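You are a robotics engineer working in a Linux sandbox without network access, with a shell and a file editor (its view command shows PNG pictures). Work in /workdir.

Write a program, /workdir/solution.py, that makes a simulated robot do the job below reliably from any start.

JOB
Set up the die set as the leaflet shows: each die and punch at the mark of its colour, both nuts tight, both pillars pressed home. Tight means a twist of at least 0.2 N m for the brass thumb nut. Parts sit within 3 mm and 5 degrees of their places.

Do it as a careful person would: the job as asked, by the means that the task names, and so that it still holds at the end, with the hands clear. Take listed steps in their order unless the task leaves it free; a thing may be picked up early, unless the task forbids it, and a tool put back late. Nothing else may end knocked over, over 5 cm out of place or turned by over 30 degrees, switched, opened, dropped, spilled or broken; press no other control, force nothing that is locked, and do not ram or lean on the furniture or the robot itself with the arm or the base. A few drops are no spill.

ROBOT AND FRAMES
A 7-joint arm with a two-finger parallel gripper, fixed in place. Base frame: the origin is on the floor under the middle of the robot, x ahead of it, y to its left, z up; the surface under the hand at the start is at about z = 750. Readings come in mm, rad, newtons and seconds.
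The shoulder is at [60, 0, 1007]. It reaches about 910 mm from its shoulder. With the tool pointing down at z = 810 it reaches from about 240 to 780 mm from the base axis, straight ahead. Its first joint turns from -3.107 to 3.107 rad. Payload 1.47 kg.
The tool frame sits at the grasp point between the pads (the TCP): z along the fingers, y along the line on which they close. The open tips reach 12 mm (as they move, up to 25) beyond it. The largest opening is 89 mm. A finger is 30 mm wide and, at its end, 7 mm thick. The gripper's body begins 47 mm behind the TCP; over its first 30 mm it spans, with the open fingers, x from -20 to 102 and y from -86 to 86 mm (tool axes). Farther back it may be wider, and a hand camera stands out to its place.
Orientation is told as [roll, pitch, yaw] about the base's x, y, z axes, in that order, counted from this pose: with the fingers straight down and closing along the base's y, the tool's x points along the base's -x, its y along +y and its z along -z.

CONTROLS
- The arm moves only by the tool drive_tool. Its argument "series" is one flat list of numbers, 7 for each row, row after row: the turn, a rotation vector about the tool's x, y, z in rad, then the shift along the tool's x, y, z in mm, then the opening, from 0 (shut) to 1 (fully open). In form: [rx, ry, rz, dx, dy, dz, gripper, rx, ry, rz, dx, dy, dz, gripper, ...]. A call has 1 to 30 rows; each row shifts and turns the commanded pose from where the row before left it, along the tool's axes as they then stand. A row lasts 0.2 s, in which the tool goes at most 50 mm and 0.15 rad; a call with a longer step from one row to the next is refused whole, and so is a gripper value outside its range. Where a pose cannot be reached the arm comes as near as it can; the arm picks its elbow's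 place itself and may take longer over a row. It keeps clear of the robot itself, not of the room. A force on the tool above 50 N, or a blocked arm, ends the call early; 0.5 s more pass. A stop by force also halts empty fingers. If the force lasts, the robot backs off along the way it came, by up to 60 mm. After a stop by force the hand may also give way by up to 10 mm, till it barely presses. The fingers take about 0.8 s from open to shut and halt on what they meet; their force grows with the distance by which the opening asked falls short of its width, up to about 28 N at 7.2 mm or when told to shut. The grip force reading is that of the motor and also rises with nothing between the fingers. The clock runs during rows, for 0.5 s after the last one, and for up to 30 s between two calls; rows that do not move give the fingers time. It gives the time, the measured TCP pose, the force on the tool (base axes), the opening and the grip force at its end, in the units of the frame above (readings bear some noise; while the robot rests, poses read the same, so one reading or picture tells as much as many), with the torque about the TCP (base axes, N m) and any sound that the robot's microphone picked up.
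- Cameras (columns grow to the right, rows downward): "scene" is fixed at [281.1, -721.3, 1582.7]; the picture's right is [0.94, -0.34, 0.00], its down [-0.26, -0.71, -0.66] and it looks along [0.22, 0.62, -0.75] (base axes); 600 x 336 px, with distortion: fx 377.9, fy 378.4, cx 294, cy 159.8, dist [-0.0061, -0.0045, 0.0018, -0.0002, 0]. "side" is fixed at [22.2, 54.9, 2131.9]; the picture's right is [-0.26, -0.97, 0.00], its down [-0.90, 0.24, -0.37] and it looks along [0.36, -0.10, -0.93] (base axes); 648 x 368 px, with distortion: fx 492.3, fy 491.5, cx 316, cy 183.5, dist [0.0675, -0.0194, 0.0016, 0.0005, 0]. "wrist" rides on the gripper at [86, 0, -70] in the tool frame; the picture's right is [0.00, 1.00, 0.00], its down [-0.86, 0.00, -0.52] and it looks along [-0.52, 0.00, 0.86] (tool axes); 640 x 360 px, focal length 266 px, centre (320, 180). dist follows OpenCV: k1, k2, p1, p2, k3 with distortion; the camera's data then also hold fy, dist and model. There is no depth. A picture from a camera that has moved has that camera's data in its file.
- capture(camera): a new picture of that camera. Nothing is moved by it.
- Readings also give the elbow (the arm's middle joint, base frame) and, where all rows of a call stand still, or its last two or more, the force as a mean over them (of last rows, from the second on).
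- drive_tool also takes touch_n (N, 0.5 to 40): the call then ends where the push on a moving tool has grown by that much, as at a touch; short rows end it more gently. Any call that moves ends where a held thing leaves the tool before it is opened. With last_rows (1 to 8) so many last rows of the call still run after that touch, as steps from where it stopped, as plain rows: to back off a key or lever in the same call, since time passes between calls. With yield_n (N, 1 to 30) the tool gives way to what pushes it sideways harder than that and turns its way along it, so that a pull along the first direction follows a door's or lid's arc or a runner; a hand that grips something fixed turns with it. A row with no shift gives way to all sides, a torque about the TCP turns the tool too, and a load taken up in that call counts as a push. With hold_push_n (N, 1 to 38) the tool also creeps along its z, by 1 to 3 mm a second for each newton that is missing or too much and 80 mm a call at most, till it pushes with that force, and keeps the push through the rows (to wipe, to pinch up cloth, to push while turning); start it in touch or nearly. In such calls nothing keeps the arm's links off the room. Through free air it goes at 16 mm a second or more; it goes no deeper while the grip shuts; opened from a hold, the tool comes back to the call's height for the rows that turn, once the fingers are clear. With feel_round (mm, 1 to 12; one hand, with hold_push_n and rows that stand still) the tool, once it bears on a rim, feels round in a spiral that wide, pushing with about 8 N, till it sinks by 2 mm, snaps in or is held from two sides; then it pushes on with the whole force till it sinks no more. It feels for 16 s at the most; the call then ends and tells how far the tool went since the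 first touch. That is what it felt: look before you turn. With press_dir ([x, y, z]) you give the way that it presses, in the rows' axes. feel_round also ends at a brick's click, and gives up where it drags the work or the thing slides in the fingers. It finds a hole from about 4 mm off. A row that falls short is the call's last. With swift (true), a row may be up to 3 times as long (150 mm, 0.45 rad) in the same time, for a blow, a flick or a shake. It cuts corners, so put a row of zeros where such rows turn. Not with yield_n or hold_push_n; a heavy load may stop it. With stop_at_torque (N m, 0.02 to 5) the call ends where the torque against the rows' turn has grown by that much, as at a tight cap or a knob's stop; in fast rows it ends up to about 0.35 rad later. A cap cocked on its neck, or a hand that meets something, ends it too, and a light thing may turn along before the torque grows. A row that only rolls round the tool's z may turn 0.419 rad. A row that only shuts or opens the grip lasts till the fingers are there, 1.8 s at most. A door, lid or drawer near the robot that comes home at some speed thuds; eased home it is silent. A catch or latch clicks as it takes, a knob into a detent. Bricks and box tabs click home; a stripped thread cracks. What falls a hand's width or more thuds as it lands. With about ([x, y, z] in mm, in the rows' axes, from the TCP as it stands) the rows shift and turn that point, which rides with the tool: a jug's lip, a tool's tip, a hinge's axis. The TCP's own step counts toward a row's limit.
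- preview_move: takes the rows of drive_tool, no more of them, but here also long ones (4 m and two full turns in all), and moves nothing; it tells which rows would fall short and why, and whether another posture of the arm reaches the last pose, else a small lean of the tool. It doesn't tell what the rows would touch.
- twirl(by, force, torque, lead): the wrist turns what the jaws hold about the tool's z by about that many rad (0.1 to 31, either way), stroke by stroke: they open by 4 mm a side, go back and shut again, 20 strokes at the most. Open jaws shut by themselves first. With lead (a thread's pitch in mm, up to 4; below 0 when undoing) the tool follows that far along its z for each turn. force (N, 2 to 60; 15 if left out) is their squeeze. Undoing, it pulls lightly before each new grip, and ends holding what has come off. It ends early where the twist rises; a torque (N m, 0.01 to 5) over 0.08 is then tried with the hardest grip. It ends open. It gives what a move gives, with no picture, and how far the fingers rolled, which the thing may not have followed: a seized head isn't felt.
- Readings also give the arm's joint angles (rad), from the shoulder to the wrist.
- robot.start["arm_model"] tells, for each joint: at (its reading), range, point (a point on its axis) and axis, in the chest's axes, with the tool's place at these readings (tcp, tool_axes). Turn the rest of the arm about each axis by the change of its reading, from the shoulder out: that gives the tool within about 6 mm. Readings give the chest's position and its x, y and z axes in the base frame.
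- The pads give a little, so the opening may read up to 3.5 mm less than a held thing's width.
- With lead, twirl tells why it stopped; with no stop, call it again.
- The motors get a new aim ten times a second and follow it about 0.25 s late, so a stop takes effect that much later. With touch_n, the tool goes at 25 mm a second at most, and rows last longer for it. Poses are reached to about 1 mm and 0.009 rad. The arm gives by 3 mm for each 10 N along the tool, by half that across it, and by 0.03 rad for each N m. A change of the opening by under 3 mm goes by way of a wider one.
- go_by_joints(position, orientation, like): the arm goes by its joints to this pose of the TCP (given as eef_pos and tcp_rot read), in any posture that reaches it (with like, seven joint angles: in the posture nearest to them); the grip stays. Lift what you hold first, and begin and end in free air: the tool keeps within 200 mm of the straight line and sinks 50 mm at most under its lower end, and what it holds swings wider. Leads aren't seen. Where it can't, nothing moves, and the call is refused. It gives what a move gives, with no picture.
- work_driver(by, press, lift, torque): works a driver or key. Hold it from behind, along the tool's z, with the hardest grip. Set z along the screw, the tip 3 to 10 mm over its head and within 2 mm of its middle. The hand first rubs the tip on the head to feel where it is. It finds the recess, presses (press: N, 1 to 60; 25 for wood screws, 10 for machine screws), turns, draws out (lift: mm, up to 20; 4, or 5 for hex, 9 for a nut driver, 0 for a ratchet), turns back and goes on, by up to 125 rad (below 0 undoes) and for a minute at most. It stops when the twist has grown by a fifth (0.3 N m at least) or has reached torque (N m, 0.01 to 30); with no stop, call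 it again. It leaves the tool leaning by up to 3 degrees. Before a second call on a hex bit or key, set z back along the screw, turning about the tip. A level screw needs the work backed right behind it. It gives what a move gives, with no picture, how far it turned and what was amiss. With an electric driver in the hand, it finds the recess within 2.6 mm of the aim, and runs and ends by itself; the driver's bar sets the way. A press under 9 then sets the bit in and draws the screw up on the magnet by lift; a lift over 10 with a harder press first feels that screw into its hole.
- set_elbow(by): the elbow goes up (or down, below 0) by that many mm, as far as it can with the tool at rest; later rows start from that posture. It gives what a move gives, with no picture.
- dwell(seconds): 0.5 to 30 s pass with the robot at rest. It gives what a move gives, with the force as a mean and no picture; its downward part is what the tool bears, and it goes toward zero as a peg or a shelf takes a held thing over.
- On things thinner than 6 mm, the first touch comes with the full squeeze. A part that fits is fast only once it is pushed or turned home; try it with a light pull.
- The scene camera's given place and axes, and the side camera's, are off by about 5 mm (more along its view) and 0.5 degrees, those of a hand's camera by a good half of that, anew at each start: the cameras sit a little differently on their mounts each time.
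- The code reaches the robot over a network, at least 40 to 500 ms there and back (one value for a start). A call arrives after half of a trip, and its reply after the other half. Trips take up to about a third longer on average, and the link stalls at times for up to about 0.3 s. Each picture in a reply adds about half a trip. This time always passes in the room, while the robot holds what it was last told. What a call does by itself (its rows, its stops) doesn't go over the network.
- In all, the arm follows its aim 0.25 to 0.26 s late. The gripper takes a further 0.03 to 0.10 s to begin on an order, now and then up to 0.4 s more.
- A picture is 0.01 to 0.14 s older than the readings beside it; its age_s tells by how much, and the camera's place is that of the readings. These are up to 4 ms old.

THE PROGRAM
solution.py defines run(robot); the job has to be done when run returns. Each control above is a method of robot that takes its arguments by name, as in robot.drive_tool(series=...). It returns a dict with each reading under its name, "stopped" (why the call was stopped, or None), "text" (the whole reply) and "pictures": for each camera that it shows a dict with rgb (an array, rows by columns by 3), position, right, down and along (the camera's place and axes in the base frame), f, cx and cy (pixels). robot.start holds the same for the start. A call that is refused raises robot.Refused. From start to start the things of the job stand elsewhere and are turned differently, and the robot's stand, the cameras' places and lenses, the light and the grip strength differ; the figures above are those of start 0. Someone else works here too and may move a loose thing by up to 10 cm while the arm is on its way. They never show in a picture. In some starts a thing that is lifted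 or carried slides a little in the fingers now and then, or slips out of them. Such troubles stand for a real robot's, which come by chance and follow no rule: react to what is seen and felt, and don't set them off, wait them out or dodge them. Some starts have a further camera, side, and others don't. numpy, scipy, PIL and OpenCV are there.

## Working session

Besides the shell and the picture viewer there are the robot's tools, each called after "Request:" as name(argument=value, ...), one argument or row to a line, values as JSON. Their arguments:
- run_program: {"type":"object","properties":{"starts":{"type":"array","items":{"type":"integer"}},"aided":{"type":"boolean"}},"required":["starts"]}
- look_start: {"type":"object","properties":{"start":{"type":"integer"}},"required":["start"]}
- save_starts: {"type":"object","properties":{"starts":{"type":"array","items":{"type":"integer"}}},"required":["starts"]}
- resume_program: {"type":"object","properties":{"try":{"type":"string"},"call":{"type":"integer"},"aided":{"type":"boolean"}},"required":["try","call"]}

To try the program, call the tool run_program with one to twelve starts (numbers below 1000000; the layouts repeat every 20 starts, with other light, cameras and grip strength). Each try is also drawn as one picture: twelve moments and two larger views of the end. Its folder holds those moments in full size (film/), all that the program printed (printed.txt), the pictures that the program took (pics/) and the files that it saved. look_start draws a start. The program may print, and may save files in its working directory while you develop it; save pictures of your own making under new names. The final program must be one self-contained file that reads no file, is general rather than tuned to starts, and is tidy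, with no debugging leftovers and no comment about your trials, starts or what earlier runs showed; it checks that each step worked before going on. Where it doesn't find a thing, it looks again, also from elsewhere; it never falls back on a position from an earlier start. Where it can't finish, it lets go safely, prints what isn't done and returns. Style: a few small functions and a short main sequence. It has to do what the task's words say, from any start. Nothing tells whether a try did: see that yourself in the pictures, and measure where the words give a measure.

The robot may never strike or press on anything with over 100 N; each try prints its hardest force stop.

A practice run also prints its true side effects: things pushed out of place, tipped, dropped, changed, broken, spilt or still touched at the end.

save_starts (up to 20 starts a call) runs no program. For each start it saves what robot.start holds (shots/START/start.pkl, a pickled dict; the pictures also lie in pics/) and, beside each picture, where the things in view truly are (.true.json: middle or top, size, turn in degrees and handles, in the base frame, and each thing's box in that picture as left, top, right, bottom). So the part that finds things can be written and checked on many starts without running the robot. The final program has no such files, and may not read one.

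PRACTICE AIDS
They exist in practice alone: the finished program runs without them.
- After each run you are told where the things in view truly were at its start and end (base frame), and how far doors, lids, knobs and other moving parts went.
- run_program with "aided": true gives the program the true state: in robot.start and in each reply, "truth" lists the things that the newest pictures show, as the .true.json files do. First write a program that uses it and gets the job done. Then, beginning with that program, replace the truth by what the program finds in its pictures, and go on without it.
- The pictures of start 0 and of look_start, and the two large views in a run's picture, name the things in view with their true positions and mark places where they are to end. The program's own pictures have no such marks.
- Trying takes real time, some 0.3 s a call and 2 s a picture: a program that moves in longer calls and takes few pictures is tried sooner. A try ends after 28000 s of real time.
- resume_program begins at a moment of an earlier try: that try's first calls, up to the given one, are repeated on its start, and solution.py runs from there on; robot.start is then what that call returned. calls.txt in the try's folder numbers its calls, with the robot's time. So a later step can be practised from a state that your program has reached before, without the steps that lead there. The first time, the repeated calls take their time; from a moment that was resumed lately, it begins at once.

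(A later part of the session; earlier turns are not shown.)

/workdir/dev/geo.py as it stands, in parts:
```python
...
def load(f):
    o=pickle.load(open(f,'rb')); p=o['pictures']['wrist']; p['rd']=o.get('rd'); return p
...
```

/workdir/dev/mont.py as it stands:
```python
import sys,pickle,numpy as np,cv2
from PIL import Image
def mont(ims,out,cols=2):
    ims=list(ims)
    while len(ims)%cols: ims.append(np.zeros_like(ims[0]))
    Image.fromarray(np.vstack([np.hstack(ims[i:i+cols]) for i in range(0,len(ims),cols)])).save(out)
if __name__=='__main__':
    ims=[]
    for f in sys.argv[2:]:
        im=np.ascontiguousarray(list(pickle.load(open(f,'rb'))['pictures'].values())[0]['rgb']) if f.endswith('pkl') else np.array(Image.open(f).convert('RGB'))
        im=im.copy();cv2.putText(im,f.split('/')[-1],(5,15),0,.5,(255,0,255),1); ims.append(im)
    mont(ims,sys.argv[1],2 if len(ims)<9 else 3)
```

Request:
run_program(
  starts=[0],
  aided=true,
)

```text
start 0: the program ran to its end; ended at 50 s after 43 calls; force stops 0; side effects: none; picture: runs/006_start0/film.png
truly, at the start (base frame, mm): red die middle [478.0, 194.0, 777.0], turned 62.0 degrees; stripper sleeve middle [748.0, 326.0, 762.0], turned -49.0 degrees; red punch middle [666.0, 170.0, 771.0], turned -23.0 degrees; yellow die middle [488.0, 75.0, 777.0], turned -6.0 degrees; stripper sleeve middle [742.0, 113.0, 774.0], turned 130.0 degrees; yellow punch middle [581.0, 328.0, 776.0], turned -116.0 degrees; green die middle [430.0, 251.0, 762.0], turned 90.0 degrees; stripper sleeve middle [644.0, 221.0, 774.0], turned -15.0 degrees; green punch middle [673.0, 104.0, 788.0], turned 75.0 degrees; blue die middle [544.0, 159.0, 777.0], turned -168.0 degrees; stripper sleeve middle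 [684.0, 317.0, 762.0], turned 65.0 degrees; blue punch middle [697.0, 215.0, 788.0], turned -90.0 degrees; guide plate middle [524.0, -377.0, 778.0], turned -90.0 degrees; spacer ring middle [432.0, -378.0, 759.0], turned 30.0 degrees; spacer ring middle [446.0, -164.0, 759.0], turned -55.0 degrees; striker plate middle [524.0, -95.0, 791.0], turned -90.0 degrees
truly, at the end (base frame, mm): red die middle [478.0, 194.0, 777.0], turned 62.0 degrees; stripper sleeve middle [748.0, 326.0, 762.0], turned -49.0 degrees; red punch middle [666.0, 170.0, 771.0], turned -23.0 degrees; yellow die middle [488.0, 75.0, 777.0], turned -6.0 degrees; stripper sleeve middle [742.0, 113.0, 774.0], turned 130.0 degrees; yellow punch middle [581.0, 328.0, 776.0], turned -116.0 degrees; green die middle [430.0, 251.0, 762.0], turned 90.0 degrees; stripper sleeve middle [644.0, 221.0, 774.0], turned -15.0 degrees; green punch middle [673.0, 104.0, 788.0], turned 75.0 degrees; blue die middle [544.0, 159.0, 777.0], turned -168.0 degrees; stripper sleeve middle [684.0, 317.0, 762.0], turned 65.0 degrees; blue punch middle [697.0, 215.0, 788.0], turned -90.0 degrees; guide plate middle [524.0, -377.0, 778.0], turned -90.0 degrees; spacer ring middle [432.0, -378.0, 759.0], turned 30.0 degrees; spacer ring middle [446.0, -164.0, 759.0], turned -55.0 degrees; striker plate middle [524.0, -95.0, 791.0], turned -90.0 degrees
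```

```bash
cd /workdir; cat runs/006_start0/o.txt | tr -s ' '
```

```text
[662. -40. 860.] [-0.7 -0.4 -0.2] [-1. 3. 2.2] 1.573
[662. -40. 860.] [-0.6 -0.4 0.2] [-1. 3. 2.2] 1.573
[662.25 -40. 860. ] [-0.85 -0.4 0.2 ] [-1. 3. 2.2] 1.573
[662.5 -40. 860. ] [0.1 0.3 0.3] [-2. 3. 3.2] 1.574
[662.75 -40. 860. ] [-0.15 0.2 0.4 ] [-2. 3. 2.2] 1.573
[663. -40. 860.] [-0.4 0.2 0.4] [-2. 3. 2.2] 1.573
[663.25 -40. 860. ] [-0.65 0.2 0.4 ] [-2. 3. 2.2] 1.573
[663.5 -40. 860. ] [ 0.5 -0.1 0.1] [-2. 3. 2.2] 1.573
[663.75 -40. 860. ] [0.15 0. 0.2 ] [-2. 3. 2.2] 1.573
[664. -40. 860.] [-0.1 0. 0.2] [-2. 3. 2.2] 1.573
[664.25 -40. 860. ] [ 0.15 -0.7 0.2 ] [-2. 3. 2.2] 1.573
[664.5 -40. 860. ] [-0.1 -0.7 0.2] [-2. 3. 2.2] 1.573
[664.5 -39.75 860. ] [-0.1 -0.95 0.2 ] [-2. 3. 2.2] 1.573
[664.5 -39.5 860. ] [-0.1 -1.2 0.2] [-2. 3. 2.2] 1.573
[664.5 -39.25 860. ] [-0.5 0.25 0.5 ] [-2. 3. 3.2] 1.574
[664.5 -39. 860. ] [-0.4 -0.1 0.5] [-2. 3. 1.2] 1.572
[664.5 -38.75 860. ] [-0.4 -0.35 0.5 ] [-2. 3. 1.2] 1.572
[664.5 -38.5 860. ] [-0.4 -0.6 0.5] [-2. 3. 1.2] 1.572
[664.5 -38.25 860. ] [-0.4 -0.85 0.5 ] [-2. 3. 1.2] 1.572
[664.5 -38. 860. ] [-0.3 -0.1 0.4] [-2.01 4. 3.2 ] 1.574
[664.5 -37.75 860. ] [-0.3 -0.45 0.4 ] [-2. 4. 1.2] 1.572
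[664.5 -37.5 860. ] [-0.3 -0.7 0.4] [-2. 4. 1.2] 1.572
[664.5 -37.5 857.7] [-0.3 -0.6 0.4] [-2. 4. 1.2] 1.572
[664.5 -37.5 855.4] [-0.5 -0.6 0.3] [-2. 4. 1.2] 1.572
[664.5 -37.5 853.1] [-0.6 -0.6 0.8] [-2. 4. 1.2] 1.572
[664.5 -37.5 850.8] [-0.3 -0.7 0.8] [-2. 4. 1.2] 1.572
[664.5 -37.5 848.5] [-0.3 -0.8 -0.2] [-2. 4. 1.2] 1.572
[664.5 -37.5 846.2] [-0.4 -0.9 -0.2] [-2. 4. 1.2] 1.572
[664.5 -37.5 843.9] [-0.3 -0.8 0.2] [-2. 4. 1.2] 1.572
[664.5 -37.5 841.6] [-0.4 -0.7 0.5] [-2. 4. 1.2] 1.572
[664.5 -37.5 841.6] [-0.4 -0.7 0.7] [-2. 4. 1.2] 1.572
[664.5 -37.5 841.6] [-0.4 -0.7 0.7] [-2.01 4. -0.8 ] 1.572
[664.5 -37.5 841.6] [-0.4 -0.7 0.7] [-2.01 3.99 -2.8 ] 1.572
[664.5 -37.5 841.6] [-0.4 -0.7 0.7] [-2.01 3.99 -4.8 ] 1.572
[664.5 -37.5 841.6] [-0.4 -0.7 0.7] [-2.02 3.99 -6.8 ] 1.572
[664.5 -37.5 841.6] [-0.5 -0.8 -0.3] [-2.04 3.98 0.2 ] 1.581
[664.5 -37.5 841.6] [-0.5 -0.8 -0.1] [-2.04 3.98 -1.8 ] 1.581
[664.5 -37.5 841.6] [-0.5 -0.8 -0.1] [-2.05 3.98 -3.8 ] 1.581
[664.5 -37.5 841.6] [-0.5 -0.8 -0.1] [-2.05 3.97 -5.8 ] 1.581
[664.5 -37.5 841.6] [-0.5 -0.9 -0.1] [-2.08 3.96 3.2 ] 1.592
[664.5 -37.5 841.6] [-0.5 -0.8 -0.1] [-2.06 2.96 -0.8 ] 1.59
[664.5 -37.5 841.6] [-0.5 -0.9 -0.1] [-2.06 2.96 -2.8 ] 1.59
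```

```bash
cd /workdir
cat > dev/p1_arm.py <<'E'
"""Sets up the die set: dies, spacers, guide plate, nuts, pillars, sleeves, punches, striker.

Lengths are in mm. Poses are 4 x 4 matrices in the kit's frame, whose origin lies on the
table under the middle of the die base, with y along the row of pockets and z up.
"""
from dataclasses import dataclass
from itertools import product

import cv2
import numpy as np
from numpy.linalg import inv, norm
from scipy import ndimage
from scipy.optimize import least_squares
from scipy.spatial.transform import Rotation

X, Y, Z = np.eye(3)


class Trouble(Exception):
    """A step did not work out; it may be tried again."""


# ---------------------------------------------------------------- geometry

def unit(v):
    return v / np.maximum(norm(v, axis=-1, keepdims=True), 1e-9)


def shift(*v):
    T = np.eye(4)
    T[:3, 3] = v
    return T


def turn(rotvec):
    T = np.eye(4)
    T[:3, :3] = cv2.Rodrigues(np.asarray(rotvec, float))[0]
    return T


def rotvec(T):
    return Rotation.from_matrix(T[:3, :3]).as_rotvec()


def apply(T, points):
    return points @ np.swapaxes(T[..., :3, :3], -1, -2) + T[..., None, :3, 3]


def heading(angle):
    return np.array([np.cos(angle), np.sin(angle), 0.0])


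def swing(a, b):
    """The shortest turn that takes direction a to direction b."""
    axis = np.cross(a, b)
    return turn((unit(axis) if norm(axis) > 1e-9 else X) * np.arctan2(norm(axis), a @ b))


def hand_down(yaw):
    return turn(Z * yaw) @ turn(Y * np.pi)


def glide(A, B, step, twist=0.12):
    """Poses from A to B. The yaw goes by way of 180 degrees, the middle of the wrist's range."""
    def numbers(T):
        lean = swing(-Z, T[:3, 2])
        y = (lean.T @ T)[:3, 1]
        ahead = np.arctan2(T[1, 3], T[0, 3])
        return np.r_[T[:3, 3], rotvec(lean), (np.arctan2(-y[0], y[1]) - ahead) % (2 * np.pi) + ahead]
    a, b = numbers(A), numbers(B)
    count = int(max(norm((b - a)[:3]) / step, (norm((b - a)[3:6]) + abs(b - a)[6]) / twist)) + 1
    return [shift(*v[:3]) @ turn(v[3:6]) @ hand_down(v[6]) for v in np.linspace(a, b, count + 1)[1:]]


# ---------------------------------------------------------------- the arm

FULL_GAP = 88.8


class Arm:
    """Moves the tool to poses given in the kit's frame, and keeps the newest readings."""

    def __init__(self, robot):
        self.robot = robot
        self.kit = np.eye(4)
        self.read(robot.start)
        self.aim, self.opening = self.measured, self.gap

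    def read(self, reply):
        roll, pitch, yaw = reply["tcp_rot"]
        self.measured = shift(*reply["eef_pos"]) @ turn(Z * yaw) @ turn(Y * pitch) @ turn(X * roll) @ hand_down(0)
        self.gap, self.force = reply["finger_gap"], np.array(reply["ft_force"])
        self.reply = reply
        return reply

    @property
    def pose(self):
        return inv(self.kit) @ self.measured

    def home(self):
        self.read(self.robot.go_by_joints(position=[480, 0, 1050], orientation=[0, 0, np.pi],
                                          like=[0, 0, 0, 1.6, 0, 1.6, 0]))
        self.aim = shift(480, 0, 1050) @ hand_down(np.pi)

    def move(self, *goals, step=40, rest=1, **options):
        """Goes through the goals; False if the call was stopped on the way."""
        path = [self.aim]
        for goal in goals:
            path += glide(path[-1], self.kit @ goal, step)
        path += path[-1:] * rest
        for first in range(0, len(path) - 1, 30):
            leg = path[first:first + 31]
            steps = [inv(A) @ B for A, B in zip(leg, leg[1:])]
            rows = [[*rotvec(S), *S[:3, 3], min(1, self.opening / FULL_GAP)] for S in steps]
            if self.read(self.robot.drive_tool(series=np.ravel(rows).tolist(), **options))["stopped"]:
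                self.aim = self.measured
                return False
            self.aim = leg[-1]
            if norm((self.aim - self.measured)[:3, 3]) > 4:
                self.aim = self.measured
                raise Trouble("the arm fell short")
        return True

    def grip(self, opening):
        self.opening = opening
        self.move(rest=2)
E
cat dev/p1_arm.py > solution.py; cat >> solution.py <<'E'
import pickle
CAM=shift(86.2,0,-69.6)@turn(-Y*np.arctan2(.517,.856))@turn(Z*np.pi/2)
def run(robot):
    a=Arm(robot); truth=robot.start['truth']
    gy=[t for t in truth if t['name']=='guide plate'][0]['centre'][1]
    a.kit=shift(662,gy+282,750); a.home(); a.opening=10
    V=[]
    def view(tag,p,yaw,lean,d,out=0):
        p=np.array(p,float); r=unit((p+a.kit[:3,3]-[60,0,0])*[1,1,0])
        R=turn(np.cross(-Z,r)*out)@hand_down(np.radians(yaw))@turn(Y*lean)
        C=R@CAM; eye=p-d*unit(C[:3,:3]@[0,-.19,1])
        try: a.move(shift(*(eye-C[:3,3]))@R)
        except Trouble: print('short',tag,p); return
        V.append((tag,robot.capture(camera='wrist')['pictures']['wrist'],{k:v for k,v in a.reply.items() if k!='truth'}))
    view('first',[-40,-a.kit[1,3],0],180,.35,370)
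    view('cal',[-38,0,36],180,0,190)
    view('cal',[-38,0,36],70,0,190)
    view('cal',[-38,0,36],180,.5,190)
    view('cal',[-38,0,36],290,0,190)
    for x,y in ((30,-320),(30,-110),(30,110),(30,330),(-170,330),(-170,110),(-170,-110),(-170,-320)):
        view('survey',[x,y,0],180+np.degrees(np.arctan2(y+a.kit[1,3],x+602))*(x>0),.35,290)
    for t in truth:
        if t['tilt'] or t['name']=='spacer ring':
            p=np.array(t['centre'])-a.kit[:3,3]; az=np.degrees(np.arctan2(t['centre'][1],t['centre'][0]-60))
            rr=np.hypot(t['centre'][1],t['centre'][0]-60)
            out=np.clip((rr-600)/400,0,.6)
            for s in (-60,60): view('close',p,180+az+s,0,250 if 'striker' in t['name'] or p[1]<-150 else 215,out)
    pickle.dump(dict(V=V,truth=truth,kit=a.kit),open('data.pkl','wb'))
E
```

```text
(no output)
```

Request:
run_program(
  starts=[7],
  aided=true,
)

```text
start 7: the program ran to its end; ended at 128 s after 54 calls; force stops 0; side effects: none; picture: runs/007_start7/film.png
truly, at the start (base frame, mm): red die middle [527.0, 315.0, 777.0], turned -90.0 degrees; stripper sleeve middle [429.0, 211.0, 762.0], turned -80.0 degrees; red punch middle [697.0, 260.0, 788.0], turned -90.0 degrees; yellow die middle [498.0, 218.0, 777.0], turned -110.0 degrees; stripper sleeve middle [683.0, 422.0, 760.0], turned -177.0 degrees; yellow punch middle [775.0, 408.0, 759.0], turned -57.0 degrees; green die middle [544.0, 432.0, 763.0], turned -180.0 degrees; stripper sleeve middle [447.0, 62.0, 762.0], turned -113.0 degrees; green punch middle [691.0, 181.0, 788.0], turned -11.0 degrees; blue die middle [433.0, 279.0, 762.0], turned 90.0 degrees; stripper sleeve middle [645.0, 385.0, 774.0], turned -7.0 degrees; blue punch middle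 [753.0, 323.0, 788.0], turned -150.0 degrees; guide plate middle [524.0, -277.0, 778.0], turned -90.0 degrees; spacer ring middle [737.0, -231.0, 771.0], turned -88.0 degrees; spacer ring middle [575.0, -276.0, 771.0], turned 116.0 degrees; striker plate middle [431.0, -42.0, 781.0], turned 20.0 degrees
truly, at the end (base frame, mm): red die middle [527.0, 315.0, 777.0], turned -90.0 degrees; stripper sleeve middle [429.0, 211.0, 762.0], turned -80.0 degrees; red punch middle [697.0, 260.0, 788.0], turned -90.0 degrees; yellow die middle [498.0, 218.0, 777.0], turned -110.0 degrees; stripper sleeve middle [683.0, 422.0, 760.0], turned -177.0 degrees; yellow punch middle [775.0, 408.0, 759.0], turned -57.0 degrees; green die middle [544.0, 432.0, 763.0], turned -180.0 degrees; stripper sleeve middle [447.0, 62.0, 762.0], turned -113.0 degrees; green punch middle [691.0, 181.0, 788.0], turned -11.0 degrees; blue die middle [433.0, 279.0, 762.0], turned 90.0 degrees; stripper sleeve middle [645.0, 385.0, 774.0], turned -7.0 degrees; blue punch middle [753.0, 323.0, 788.0], turned -150.0 degrees; guide plate middle [524.0, -277.0, 778.0], turned -90.0 degrees; spacer ring middle [737.0, -231.0, 771.0], turned -88.0 degrees; spacer ring middle [575.0, -276.0, 771.0], turned 116.0 degrees; striker plate middle [431.0, -42.0, 781.0], turned 20.0 degrees
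short close [  75. -236.   21.]
```

```bash
cd /workdir; python3 -c "
import sys;sys.path.insert(0,'dev')
from mont import *
d=pickle.load(open('runs/007_start7/data.pkl','rb'))
mont([cv2.resize(v[1]['rgb'],None,fx=.5,fy=.5,interpolation=cv2.INTER_AREA) for v in d['V']],'tmp/a.png',5)"
```

```text
(no output)
```

View /workdir/tmp/a.png

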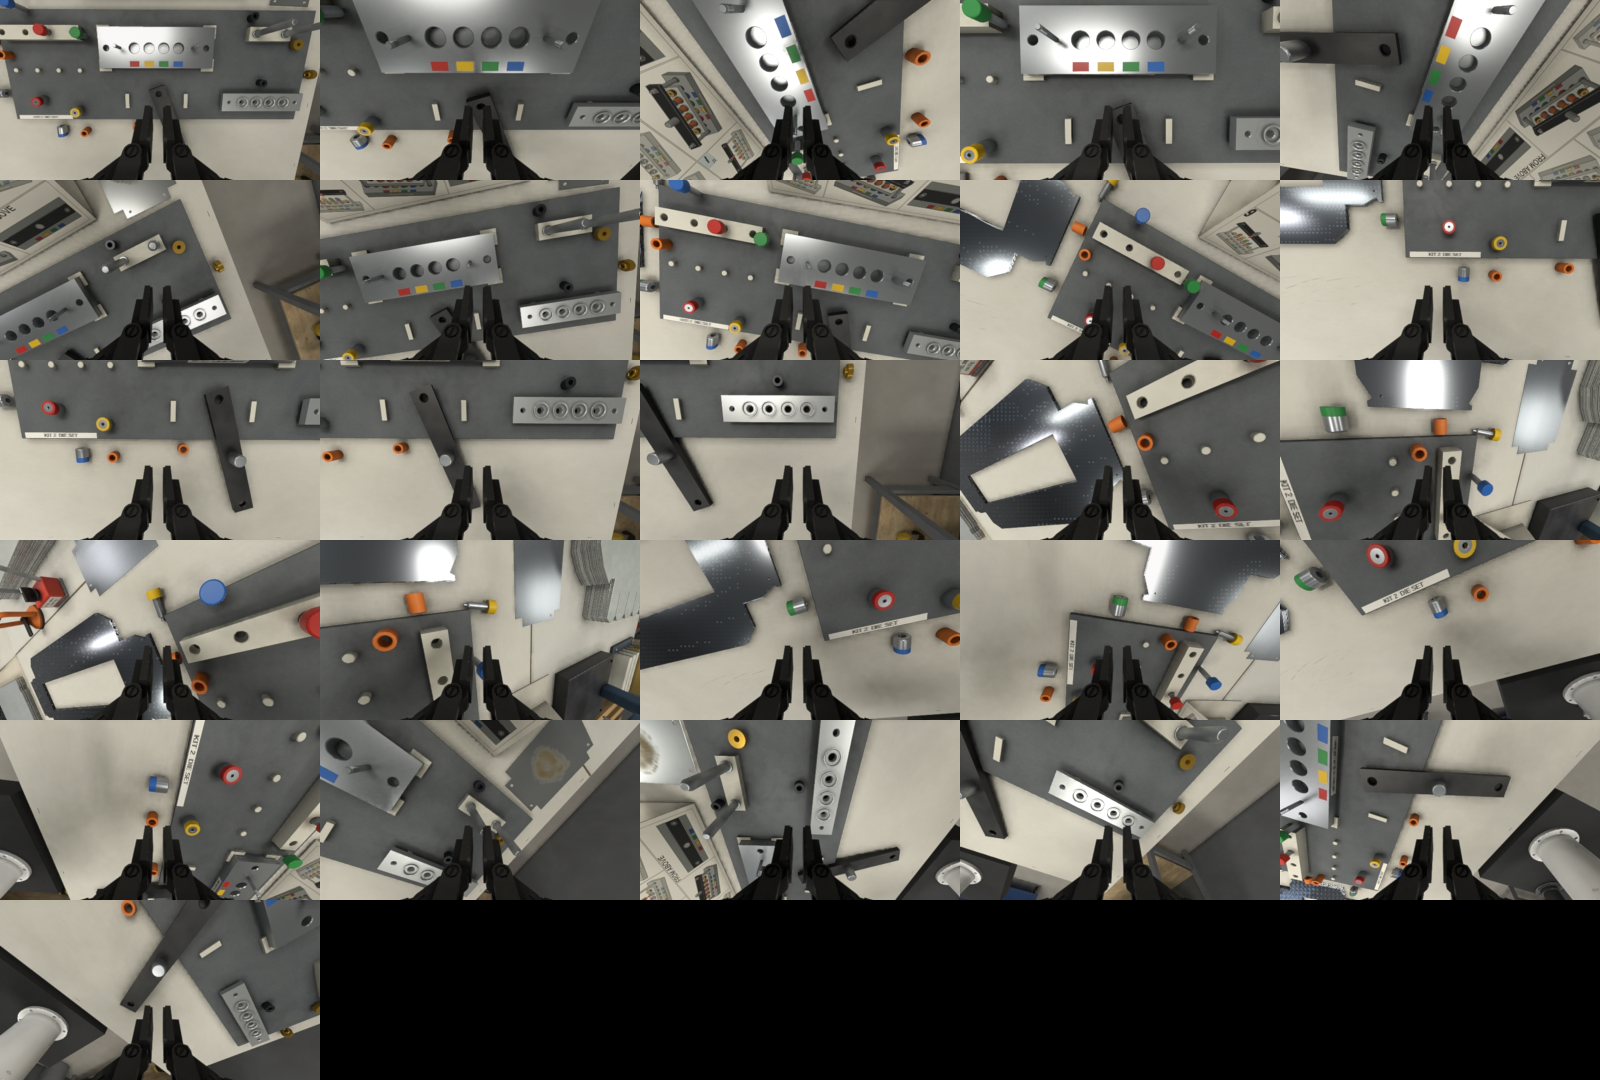

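```bash
cd /workdir; python3 - <<'E'
s=open('solution.py').read()
s=s.replace("((30,-320),(30,-110),(30,110),(30,330),(-170,330),(-170,110),(-170,-110),(-170,-320))","((30,-320),(40,-110),(40,110),(40,330),(-170,330),(-170,110),(-170,-110),(-170,-320))")
s=s.replace("180+np.degrees(np.arctan2(y+a.kit[1,3],x+602))*(x>0),.35,290)","180,0,290,.5 if x>0 else .35)")
s=s.replace("    pickle.dump(dict(V=V","""    for s in (-60,60): view('close',[-25,-370,20],145+s,0,250,.35)
    pickle.dump(dict(V=V""")
open('solution.py','w').write(s)
E
cp solution.py dev/collect.py
```

```text
(no output)
```

Request:
run_program(
  starts=[3,5,6,8,13,14,17,18,19,2],
  aided=true,
)

```text
start 3: the program ran to its end; ended at 100 s after 47 calls; force stops 0; side effects: none; picture: runs/008_start3/film.png
truly, at the start (base frame, mm): red die middle [563.0, 199.0, 777.0], turned 52.0 degrees; stripper sleeve middle [581.0, -107.0, 774.0], turned 89.0 degrees; red punch middle [697.0, 160.0, 788.0], turned -90.0 degrees; yellow die middle [472.0, 62.0, 777.0], turned 67.0 degrees; stripper sleeve middle [579.0, 24.0, 774.0], turned 71.0 degrees; yellow punch middle [628.0, 333.0, 764.0], turned 171.0 degrees; green die middle [562.0, 326.0, 765.0], turned 178.0 degrees; stripper sleeve middle [766.0, 324.0, 760.0], turned 150.0 degrees; green punch middle [723.0, 112.0, 788.0], turned -121.0 degrees; blue die middle [534.0, 134.0, 777.0], turned -113.0 degrees; stripper sleeve middle [535.0, 83.0, 774.0], turned -86.0 degrees; blue punch middle [652.0, 189.0, 788.0], turned 89.0 degrees; guide plate middle [524.0, -377.0, 778.0], turned -90.0 degrees; spacer ring middle [751.0, -355.0, 771.0], turned 65.0 degrees; spacer ring middle [476.0, -45.0, 771.0], turned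 5.0 degrees; striker plate middle [524.0, -95.0, 791.0], turned -90.0 degrees
truly, at the end (base frame, mm): red die middle [563.0, 199.0, 777.0], turned 52.0 degrees; stripper sleeve middle [581.0, -107.0, 774.0], turned 89.0 degrees; red punch middle [697.0, 160.0, 788.0], turned -90.0 degrees; yellow die middle [472.0, 62.0, 777.0], turned 67.0 degrees; stripper sleeve middle [579.0, 24.0, 774.0], turned 71.0 degrees; yellow punch middle [628.0, 333.0, 764.0], turned 171.0 degrees; green die middle [562.0, 326.0, 765.0], turned 178.0 degrees; stripper sleeve middle [766.0, 324.0, 760.0], turned 150.0 degrees; green punch middle [723.0, 112.0, 788.0], turned -121.0 degrees; blue die middle [534.0, 134.0, 777.0], turned -113.0 degrees; stripper sleeve middle [535.0, 83.0, 774.0], turned -86.0 degrees; blue punch middle [652.0, 189.0, 788.0], turned 89.0 degrees; guide plate middle [524.0, -377.0, 778.0], turned -90.0 degrees; spacer ring middle [751.0, -355.0, 771.0], turned 65.0 degrees; striker plate middle [524.0, -95.0, 791.0], turned -90.0 degrees; brass thumb nut middle [624.0, -412.0, 769.0], turned 1.0 degrees

start 5: the program ran to its end; ended at 87 s after 43 calls; force stops 0; side effects: none; picture: runs/008_start5/film.png
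truly, at the start (base frame, mm): red die middle [567.0, 248.0, 777.0], turned -16.0 degrees; stripper sleeve middle [738.0, 252.0, 774.0], turned -138.0 degrees; red punch middle [645.0, 166.0, 771.0], turned 62.0 degrees; yellow die middle [499.0, 127.0, 777.0], turned 105.0 degrees; stripper sleeve middle [581.0, 41.0, 774.0], turned 98.0 degrees; yellow punch middle [587.0, 299.0, 788.0], turned 102.0 degrees; green die middle [544.0, 388.0, 765.0], turned 166.0 degrees; stripper sleeve middle [769.0, 299.0, 762.0], turned 5.0 degrees; green punch middle [730.0, 134.0, 788.0], turned 17.0 degrees; blue die middle [431.0, 225.0, 762.0], turned 90.0 degrees; stripper sleeve middle [725.0, 367.0, 762.0], turned -100.0 degrees; blue punch middle [658.0, 278.0, 788.0], turned 45.0 degrees; guide plate middle [524.0, -327.0, 778.0], turned -90.0 degrees; spacer ring middle [731.0, -242.0, 771.0], turned -177.0 degrees; spacer ring middle [445.0, -341.0, 759.0], turned 84.0 degrees; striker plate middle [524.0, -45.0, 791.0], turned -90.0 degrees
truly, at the end (base frame, mm): red die middle [567.0, 248.0, 777.0], turned -16.0 degrees; stripper sleeve middle [738.0, 252.0, 774.0], turned -138.0 degrees; red punch middle [645.0, 166.0, 771.0], turned 62.0 degrees; yellow die middle [499.0, 127.0, 777.0], turned 105.0 degrees; stripper sleeve middle [581.0, 41.0, 774.0], turned 98.0 degrees; yellow punch middle [587.0, 299.0, 788.0], turned 102.0 degrees; green die middle [544.0, 388.0, 765.0], turned 166.0 degrees; stripper sleeve middle [769.0, 299.0, 762.0], turned 5.0 degrees; green punch middle [730.0, 134.0, 788.0], turned 17.0 degrees; blue die middle [431.0, 225.0, 762.0], turned 90.0 degrees; stripper sleeve middle [725.0, 367.0, 762.0], turned -100.0 degrees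; blue punch middle [658.0, 278.0, 788.0], turned 45.0 degrees; guide plate middle [524.0, -327.0, 778.0], turned -90.0 degrees; spacer ring middle [731.0, -242.0, 771.0], turned -177.0 degrees; spacer ring middle [445.0, -341.0, 759.0], turned 84.0 degrees; striker plate middle [524.0, -45.0, 791.0], turned -90.0 degrees
short survey [ 40. 110.   0.]
short survey [ 40. 330.   0.]
short survey [-170.  110.    0.]
short close [-17. 211.  21.]

start 6: the program ran to its end; ended at 105 s after 55 calls; force stops 0; side effects: none; picture: runs/008_start6/film.png
truly, at the start (base frame, mm): red die middle [531.0, 244.0, 777.0], turned -91.0 degrees; stripper sleeve middle [591.0, 200.0, 774.0], turned 48.0 degrees; red punch middle [667.0, 166.0, 771.0], turned 3.0 degrees; yellow die middle [437.0, 74.0, 762.0], turned -88.0 degrees; stripper sleeve middle [692.0, 374.0, 762.0], turned 61.0 degrees; yellow punch middle [623.0, 380.0, 764.0], turned -114.0 degrees; green die middle [602.0, 303.0, 777.0], turned -85.0 degrees; stripper sleeve middle [507.0, 162.0, 774.0], turned 73.0 degrees; green punch middle [726.0, 148.0, 788.0], turned -142.0 degrees; blue die middle [441.0, 186.0, 763.0], turned -89.0 degrees; stripper sleeve middle [643.0, 307.0, 774.0], turned -180.0 degrees; blue punch middle [657.0, 246.0, 788.0], turned 11.0 degrees; guide plate middle [524.0, -327.0, 778.0], turned -90.0 degrees; spacer ring middle [449.0, -86.0, 759.0], turned 74.0 degrees; spacer ring middle [475.0, -133.0, 771.0], turned 172.0 degrees; striker plate middle [524.0, -45.0, 791.0], turned -90.0 degrees
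truly, at the end (base frame, mm): red die middle [531.0, 244.0, 777.0], turned -91.0 degrees; stripper sleeve middle [591.0, 200.0, 774.0], turned 48.0 degrees; red punch middle [667.0, 166.0, 771.0], turned 3.0 degrees; yellow die middle [437.0, 74.0, 762.0], turned -88.0 degrees; stripper sleeve middle [692.0, 374.0, 762.0], turned 61.0 degrees; yellow punch middle [623.0, 380.0, 764.0], turned -114.0 degrees; green die middle [602.0, 303.0, 777.0], turned -85.0 degrees; stripper sleeve middle [507.0, 162.0, 774.0], turned 73.0 degrees; green punch middle [726.0, 148.0, 788.0], turned -142.0 degrees; blue die middle [441.0, 186.0, 763.0], turned -89.0 degrees; stripper sleeve middle [643.0, 307.0, 774.0], turned -180.0 degrees; blue punch middle [657.0, 246.0, 788.0], turned 11.0 degrees; guide plate middle [524.0, -327.0, 778.0], turned -90.0 degrees; spacer ring middle [449.0, -86.0, 759.0], turned 74.0 degrees; spacer ring middle [475.0, -133.0, 771.0], turned 172.0 degrees; striker plate middle [524.0, -45.0, 791.0], turned -90.0 degrees

start 8: the program ran to its end; ended at 103 s after 42 calls; force stops 0; side effects: none; picture: runs/008_start8/film.png
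truly, at the start (base frame, mm): red die middle [631.0, 268.0, 777.0], turned -42.0 degrees; stripper sleeve middle [549.0, -163.0, 774.0], turned 30.0 degrees; red punch middle [651.0, 163.0, 771.0], turned -144.0 degrees; yellow die middle [554.0, 139.0, 777.0], turned 20.0 degrees; stripper sleeve middle [439.0, 138.0, 762.0], turned -132.0 degrees; yellow punch middle [697.0, 363.0, 776.0], turned 138.0 degrees; green die middle [568.0, 349.0, 777.0], turned -179.0 degrees; stripper sleeve middle [644.0, 325.0, 774.0], turned -170.0 degrees; green punch middle [740.0, 138.0, 788.0], turned 69.0 degrees; blue die middle [527.0, 210.0, 777.0], turned -90.0 degrees; stripper sleeve middle [750.0, 302.0, 774.0], turned -147.0 degrees; blue punch middle [788.0, 227.0, 776.0], turned -93.0 degrees; guide plate middle [524.0, -327.0, 778.0], turned -90.0 degrees; spacer ring middle [435.0, -8.0, 759.0], turned 74.0 degrees; spacer ring middle [661.0, -272.0, 771.0], turned 111.0 degrees; striker plate middle [457.0, -86.0, 782.0], turned 10.0 degrees
truly, at the end (base frame, mm): red die middle [631.0, 268.0, 777.0], turned -42.0 degrees; stripper sleeve middle [549.0, -163.0, 774.0], turned 30.0 degrees; red punch middle [651.0, 163.0, 771.0], turned -144.0 degrees; yellow die middle [554.0, 139.0, 777.0], turned 20.0 degrees; stripper sleeve middle [439.0, 138.0, 762.0], turned -132.0 degrees; yellow punch middle [697.0, 363.0, 776.0], turned 138.0 degrees; green die middle [568.0, 349.0, 777.0], turned -179.0 degrees; stripper sleeve middle [644.0, 325.0, 774.0], turned -170.0 degrees; green punch middle [740.0, 138.0, 788.0], turned 69.0 degrees; blue die middle [527.0, 210.0, 777.0], turned -90.0 degrees; stripper sleeve middle [750.0, 302.0, 774.0], turned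 -147.0 degrees; blue punch middle [788.0, 227.0, 776.0], turned -93.0 degrees; guide plate middle [524.0, -327.0, 778.0], turned -90.0 degrees; spacer ring middle [435.0, -8.0, 759.0], turned 74.0 degrees; spacer ring middle [661.0, -272.0, 771.0], turned 111.0 degrees; striker plate middle [457.0, -86.0, 782.0], turned 10.0 degrees
short cal [-38.   0.  36.]
short cal [-38.   0.  36.]
short survey [  40. -110.    0.]
short survey [-170.  110.    0.]
short survey [-170. -320.    0.]

start 13: the program ran to its end; ended at 83 s after 43 calls; force stops 0; side effects: none; picture: runs/008_start13/film.png
truly, at the start (base frame, mm): red die middle [527.0, 265.0, 777.0], turned -90.0 degrees; stripper sleeve middle [450.0, 106.0, 762.0], turned 16.0 degrees; red punch middle [633.0, 206.0, 771.0], turned 104.0 degrees; yellow die middle [527.0, 155.0, 777.0], turned -90.0 degrees; stripper sleeve middle [441.0, -21.0, 762.0], turned 142.0 degrees; yellow punch middle [556.0, 314.0, 788.0], turned 12.0 degrees; green die middle [486.0, 297.0, 777.0], turned 85.0 degrees; stripper sleeve middle [671.0, 377.0, 762.0], turned 23.0 degrees; green punch middle [697.0, 155.0, 788.0], turned -90.0 degrees; blue die middle [424.0, 247.0, 765.0], turned 156.0 degrees; stripper sleeve middle [486.0, 378.0, 762.0], turned -100.0 degrees; blue punch middle [697.0, 265.0, 788.0], turned -90.0 degrees; guide plate middle [524.0, -327.0, 778.0], turned -90.0 degrees; spacer ring middle [750.0, -299.0, 771.0], turned -137.0 degrees; spacer ring middle [470.0, -302.0, 771.0], turned 167.0 degrees; striker plate middle [524.0, -45.0, 791.0], turned -90.0 degrees
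truly, at the end (base frame, mm): red die middle [527.0, 265.0, 777.0], turned -90.0 degrees; stripper sleeve middle [450.0, 106.0, 762.0], turned 16.0 degrees; red punch middle [633.0, 206.0, 771.0], turned 104.0 degrees; yellow die middle [527.0, 155.0, 777.0], turned -90.0 degrees; stripper sleeve middle [441.0, -21.0, 762.0], turned 142.0 degrees; yellow punch middle [556.0, 314.0, 788.0], turned 12.0 degrees; green die middle [486.0, 297.0, 777.0], turned 85.0 degrees; stripper sleeve middle [671.0, 377.0, 762.0], turned 23.0 degrees; green punch middle [697.0, 155.0, 788.0], turned -90.0 degrees; blue die middle [424.0, 247.0, 765.0], turned 156.0 degrees; stripper sleeve middle [486.0, 378.0, 762.0], turned -100.0 degrees; blue punch middle [697.0, 265.0, 788.0], turned -90.0 degrees; guide plate middle [524.0, -327.0, 778.0], turned -90.0 degrees; spacer ring middle [750.0, -299.0, 771.0], turned -137.0 degrees; spacer ring middle [470.0, -302.0, 771.0], turned 167.0 degrees; striker plate middle [524.0, -45.0, 791.0], turned -90.0 degrees

start 14: the program ran to its end; ended at 111 s after 51 calls; force stops 0; side effects: none; picture: runs/008_start14/film.png
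truly, at the start (base frame, mm): red die middle [515.0, 325.0, 777.0], turned -105.0 degrees; stripper sleeve middle [426.0, 125.0, 762.0], turned -107.0 degrees; red punch middle [737.0, 250.0, 771.0], turned -169.0 degrees; yellow die middle [433.0, 205.0, 763.0], turned 90.0 degrees; stripper sleeve middle [752.0, 371.0, 774.0], turned -43.0 degrees; yellow punch middle [590.0, 416.0, 776.0], turned 31.0 degrees; green die middle [523.0, 390.0, 777.0], turned -65.0 degrees; stripper sleeve middle [450.0, 301.0, 760.0], turned -90.0 degrees; green punch middle [738.0, 191.0, 788.0], turned 21.0 degrees; blue die middle [553.0, 271.0, 777.0], turned -138.0 degrees; stripper sleeve middle [427.0, 286.0, 762.0], turned -174.0 degrees; blue punch middle [669.0, 309.0, 788.0], turned -63.0 degrees; guide plate middle [524.0, -277.0, 778.0], turned -90.0 degrees; spacer ring middle [441.0, -115.0, 759.0], turned -93.0 degrees; spacer ring middle [654.0, -267.0, 771.0], turned 81.0 degrees; striker plate middle [444.0, -11.0, 781.0], turned -12.0 degrees
truly, at the end (base frame, mm): red die middle [515.0, 325.0, 777.0], turned -105.0 degrees; stripper sleeve middle [426.0, 125.0, 762.0], turned -107.0 degrees; red punch middle [737.0, 250.0, 771.0], turned -169.0 degrees; yellow die middle [433.0, 205.0, 763.0], turned 90.0 degrees; stripper sleeve middle [752.0, 371.0, 774.0], turned -43.0 degrees; yellow punch middle [590.0, 416.0, 776.0], turned 31.0 degrees; green die middle [523.0, 390.0, 777.0], turned -65.0 degrees; stripper sleeve middle [450.0, 301.0, 760.0], turned -90.0 degrees; green punch middle [738.0, 191.0, 788.0], turned 21.0 degrees; blue die middle [553.0, 271.0, 777.0], turned -138.0 degrees; stripper sleeve middle [427.0, 286.0, 762.0], turned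 -174.0 degrees; blue punch middle [669.0, 309.0, 788.0], turned -63.0 degrees; guide plate middle [524.0, -277.0, 778.0], turned -90.0 degrees; spacer ring middle [441.0, -115.0, 759.0], turned -93.0 degrees; spacer ring middle [654.0, -267.0, 771.0], turned 81.0 degrees; striker plate middle [444.0, -11.0, 781.0], turned -12.0 degrees
short survey [ 40. 110.   0.]
short survey [-170.  330.    0.]
short close [ 75. 245.  21.]
short close [-229.  200.   13.]

start 17: the program ran to its end; ended at 92 s after 47 calls; force stops 0; side effects: none; picture: runs/008_start17/film.png
truly, at the start (base frame, mm): red die middle [570.0, 367.0, 777.0], turned -179.0 degrees; stripper sleeve middle [440.0, 205.0, 762.0], turned -175.0 degrees; red punch middle [735.0, 323.0, 771.0], turned 17.0 degrees; yellow die middle [558.0, 243.0, 777.0], turned 110.0 degrees; stripper sleeve middle [483.0, 265.0, 774.0], turned 24.0 degrees; yellow punch middle [744.0, 488.0, 776.0], turned -165.0 degrees; green die middle [498.0, 449.0, 777.0], turned 100.0 degrees; stripper sleeve middle [611.0, 447.0, 774.0], turned -49.0 degrees; green punch middle [725.0, 233.0, 788.0], turned 110.0 degrees; blue die middle [527.0, 310.0, 777.0], turned -90.0 degrees; stripper sleeve middle [440.0, 411.0, 762.0], turned 56.0 degrees; blue punch middle [770.0, 386.0, 776.0], turned -128.0 degrees; guide plate middle [524.0, -227.0, 778.0], turned -90.0 degrees; spacer ring middle [772.0, -160.0, 759.0], turned 90.0 degrees; spacer ring middle [444.0, -165.0, 759.0], turned -135.0 degrees; striker plate middle [444.0, 59.0, 781.0], turned -5.0 degrees
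truly, at the end (base frame, mm): red die middle [570.0, 367.0, 777.0], turned -179.0 degrees; stripper sleeve middle [440.0, 205.0, 762.0], turned -175.0 degrees; red punch middle [735.0, 323.0, 771.0], turned 17.0 degrees; yellow die middle [558.0, 243.0, 777.0], turned 110.0 degrees; stripper sleeve middle [483.0, 265.0, 774.0], turned 24.0 degrees; yellow punch middle [744.0, 488.0, 776.0], turned -165.0 degrees; green die middle [498.0, 449.0, 777.0], turned 100.0 degrees; stripper sleeve middle [611.0, 447.0, 774.0], turned -49.0 degrees; green punch middle [725.0, 233.0, 788.0], turned 110.0 degrees; blue die middle [527.0, 310.0, 777.0], turned -90.0 degrees; stripper sleeve middle [440.0, 411.0, 762.0], turned 56.0 degrees; blue punch middle [770.0, 386.0, 776.0], turned -128.0 degrees; guide plate middle [524.0, -227.0, 778.0], turned -90.0 degrees; spacer ring middle [772.0, -160.0, 759.0], turned 90.0 degrees; spacer ring middle [444.0, -165.0, 759.0], turned -135.0 degrees; striker plate middle [444.0, 59.0, 781.0], turned -5.0 degrees

start 18: the program ran to its end; ended at 100 s after 50 calls; force stops 0; side effects: none; picture: runs/008_start18/film.png
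truly, at the start (base frame, mm): red die middle [527.0, 315.0, 777.0], turned -90.0 degrees; stripper sleeve middle [449.0, 409.0, 762.0], turned -69.0 degrees; red punch middle [763.0, 292.0, 765.0], turned -110.0 degrees; yellow die middle [589.0, 210.0, 777.0], turned 22.0 degrees; stripper sleeve middle [746.0, 24.0, 774.0], turned 22.0 degrees; yellow punch middle [656.0, 429.0, 776.0], turned 78.0 degrees; green die middle [432.0, 363.0, 763.0], turned 91.0 degrees; stripper sleeve middle [563.0, 106.0, 774.0], turned -56.0 degrees; green punch middle [697.0, 205.0, 788.0], turned -90.0 degrees; blue die middle [545.0, 270.0, 777.0], turned 112.0 degrees; stripper sleeve middle [751.0, 421.0, 762.0], turned 72.0 degrees; blue punch middle [751.0, 342.0, 788.0], turned -58.0 degrees; guide plate middle [524.0, -277.0, 778.0], turned -90.0 degrees; spacer ring middle [453.0, -145.0, 759.0], turned 90.0 degrees; spacer ring middle [533.0, -114.0, 771.0], turned -119.0 degrees; striker plate middle [456.0, 153.0, 781.0], turned -84.0 degrees
truly, at the end (base frame, mm): red die middle [527.0, 315.0, 777.0], turned -90.0 degrees; stripper sleeve middle [449.0, 409.0, 762.0], turned -69.0 degrees; red punch middle [763.0, 292.0, 765.0], turned -110.0 degrees; yellow die middle [589.0, 210.0, 777.0], turned 22.0 degrees; stripper sleeve middle [746.0, 24.0, 774.0], turned 22.0 degrees; yellow punch middle [656.0, 429.0, 776.0], turned 78.0 degrees; green die middle [432.0, 363.0, 763.0], turned 91.0 degrees; stripper sleeve middle [563.0, 106.0, 774.0], turned -56.0 degrees; green punch middle [697.0, 205.0, 788.0], turned -90.0 degrees; blue die middle [545.0, 270.0, 777.0], turned 112.0 degrees; stripper sleeve middle [751.0, 421.0, 762.0], turned 72.0 degrees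; blue punch middle [751.0, 342.0, 788.0], turned -58.0 degrees; guide plate middle [524.0, -277.0, 778.0], turned -90.0 degrees; spacer ring middle [453.0, -145.0, 759.0], turned 90.0 degrees; spacer ring middle [533.0, -114.0, 771.0], turned -119.0 degrees; striker plate middle [456.0, 153.0, 781.0], turned -84.0 degrees
short close [ -25. -370.   20.]

start 19: the program ran to its end; ended at 98 s after 47 calls; force stops 0; side effects: none; picture: runs/008_start19/film.png
truly, at the start (base frame, mm): red die middle [500.0, 331.0, 777.0], turned 152.0 degrees; stripper sleeve middle [579.0, 175.0, 774.0], turned 162.0 degrees; red punch middle [647.0, 268.0, 771.0], turned -10.0 degrees; yellow die middle [528.0, 181.0, 777.0], turned -48.0 degrees; stripper sleeve middle [443.0, 301.0, 762.0], turned 12.0 degrees; yellow punch middle [741.0, 367.0, 788.0], turned 11.0 degrees; green die middle [627.0, 428.0, 765.0], turned -45.0 degrees; stripper sleeve middle [568.0, 333.0, 774.0], turned 35.0 degrees; green punch middle [670.0, 212.0, 788.0], turned 99.0 degrees; blue die middle [565.0, 244.0, 777.0], turned -117.0 degrees; stripper sleeve middle [569.0, 388.0, 774.0], turned 141.0 degrees; blue punch middle [720.0, 303.0, 788.0], turned 113.0 degrees; guide plate middle [524.0, -277.0, 778.0], turned -90.0 degrees; spacer ring middle [780.0, -216.0, 759.0], turned -148.0 degrees; spacer ring middle [655.0, -219.0, 771.0], turned -117.0 degrees; striker plate middle [444.0, 2.0, 777.0], turned 91.0 degrees
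truly, at the end (base frame, mm): red die middle [500.0, 331.0, 777.0], turned 152.0 degrees; stripper sleeve middle [579.0, 175.0, 774.0], turned 162.0 degrees; red punch middle [647.0, 268.0, 771.0], turned -10.0 degrees; yellow die middle [528.0, 181.0, 777.0], turned -48.0 degrees; stripper sleeve middle [443.0, 301.0, 762.0], turned 12.0 degrees; yellow punch middle [741.0, 367.0, 788.0], turned 11.0 degrees; green die middle [627.0, 428.0, 765.0], turned -45.0 degrees; stripper sleeve middle [568.0, 333.0, 774.0], turned 35.0 degrees; green punch middle [670.0, 212.0, 788.0], turned 99.0 degrees; blue die middle [565.0, 244.0, 777.0], turned -117.0 degrees; stripper sleeve middle [569.0, 388.0, 774.0], turned 141.0 degrees; blue punch middle [720.0, 303.0, 788.0], turned 113.0 degrees; guide plate middle [524.0, -277.0, 778.0], turned -90.0 degrees; spacer ring middle [780.0, -216.0, 759.0], turned -148.0 degrees; spacer ring middle [655.0, -219.0, 771.0], turned -117.0 degrees; striker plate middle [444.0, 2.0, 777.0], turned 91.0 degrees

start 2: the program ran to its end; ended at 75 s after 39 calls; force stops 0; side effects: none; picture: runs/008_start2/film.png
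truly, at the start (base frame, mm): red die middle [475.0, 277.0, 777.0], turned 166.0 degrees; stripper sleeve middle [675.0, 425.0, 762.0], turned -78.0 degrees; red punch middle [697.0, 260.0, 788.0], turned -90.0 degrees; yellow die middle [442.0, 150.0, 765.0], turned -163.0 degrees; stripper sleeve middle [743.0, 213.0, 774.0], turned -44.0 degrees; yellow punch middle [578.0, 419.0, 776.0], turned 93.0 degrees; green die middle [481.0, 378.0, 777.0], turned -146.0 degrees; stripper sleeve middle [473.0, 316.0, 774.0], turned -94.0 degrees; green punch middle [697.0, 205.0, 788.0], turned -90.0 degrees; blue die middle [527.0, 260.0, 777.0], turned -90.0 degrees; stripper sleeve middle [781.0, 411.0, 762.0], turned -123.0 degrees; blue punch middle [697.0, 315.0, 788.0], turned -90.0 degrees; guide plate middle [524.0, -277.0, 778.0], turned -90.0 degrees; spacer ring middle [767.0, -225.0, 759.0], turned 37.0 degrees; spacer ring middle [446.0, -167.0, 759.0], turned 8.0 degrees; striker plate middle [524.0, 5.0, 791.0], turned -90.0 degrees
truly, at the end (base frame, mm): red die middle [475.0, 277.0, 777.0], turned 166.0 degrees; stripper sleeve middle [675.0, 425.0, 762.0], turned -78.0 degrees; red punch middle [697.0, 260.0, 788.0], turned -90.0 degrees; yellow die middle [442.0, 150.0, 765.0], turned -163.0 degrees; stripper sleeve middle [743.0, 213.0, 774.0], turned -44.0 degrees; yellow punch middle [578.0, 419.0, 776.0], turned 93.0 degrees; green die middle [481.0, 378.0, 777.0], turned -146.0 degrees; stripper sleeve middle [473.0, 316.0, 774.0], turned -94.0 degrees; green punch middle [697.0, 205.0, 788.0], turned -90.0 degrees; blue die middle [527.0, 260.0, 777.0], turned -90.0 degrees; stripper sleeve middle [781.0, 411.0, 762.0], turned -123.0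 degrees; blue punch middle [697.0, 315.0, 788.0], turned -90.0 degrees; guide plate middle [524.0, -277.0, 778.0], turned -90.0 degrees; spacer ring middle [767.0, -225.0, 759.0], turned 37.0 degrees; spacer ring middle [446.0, -167.0, 759.0], turned 8.0 degrees; striker plate middle [524.0, 5.0, 791.0], turned -90.0 degrees
```

```bash
cd /workdir; ls runs
```

```text
002_start1
003_start0
004_start0
005_start0
005_start3
006_start0
007_start7
008_start13
008_start14
008_start17
008_start18
008_start19
008_start2
008_start3
008_start5
008_start6
008_start8
```

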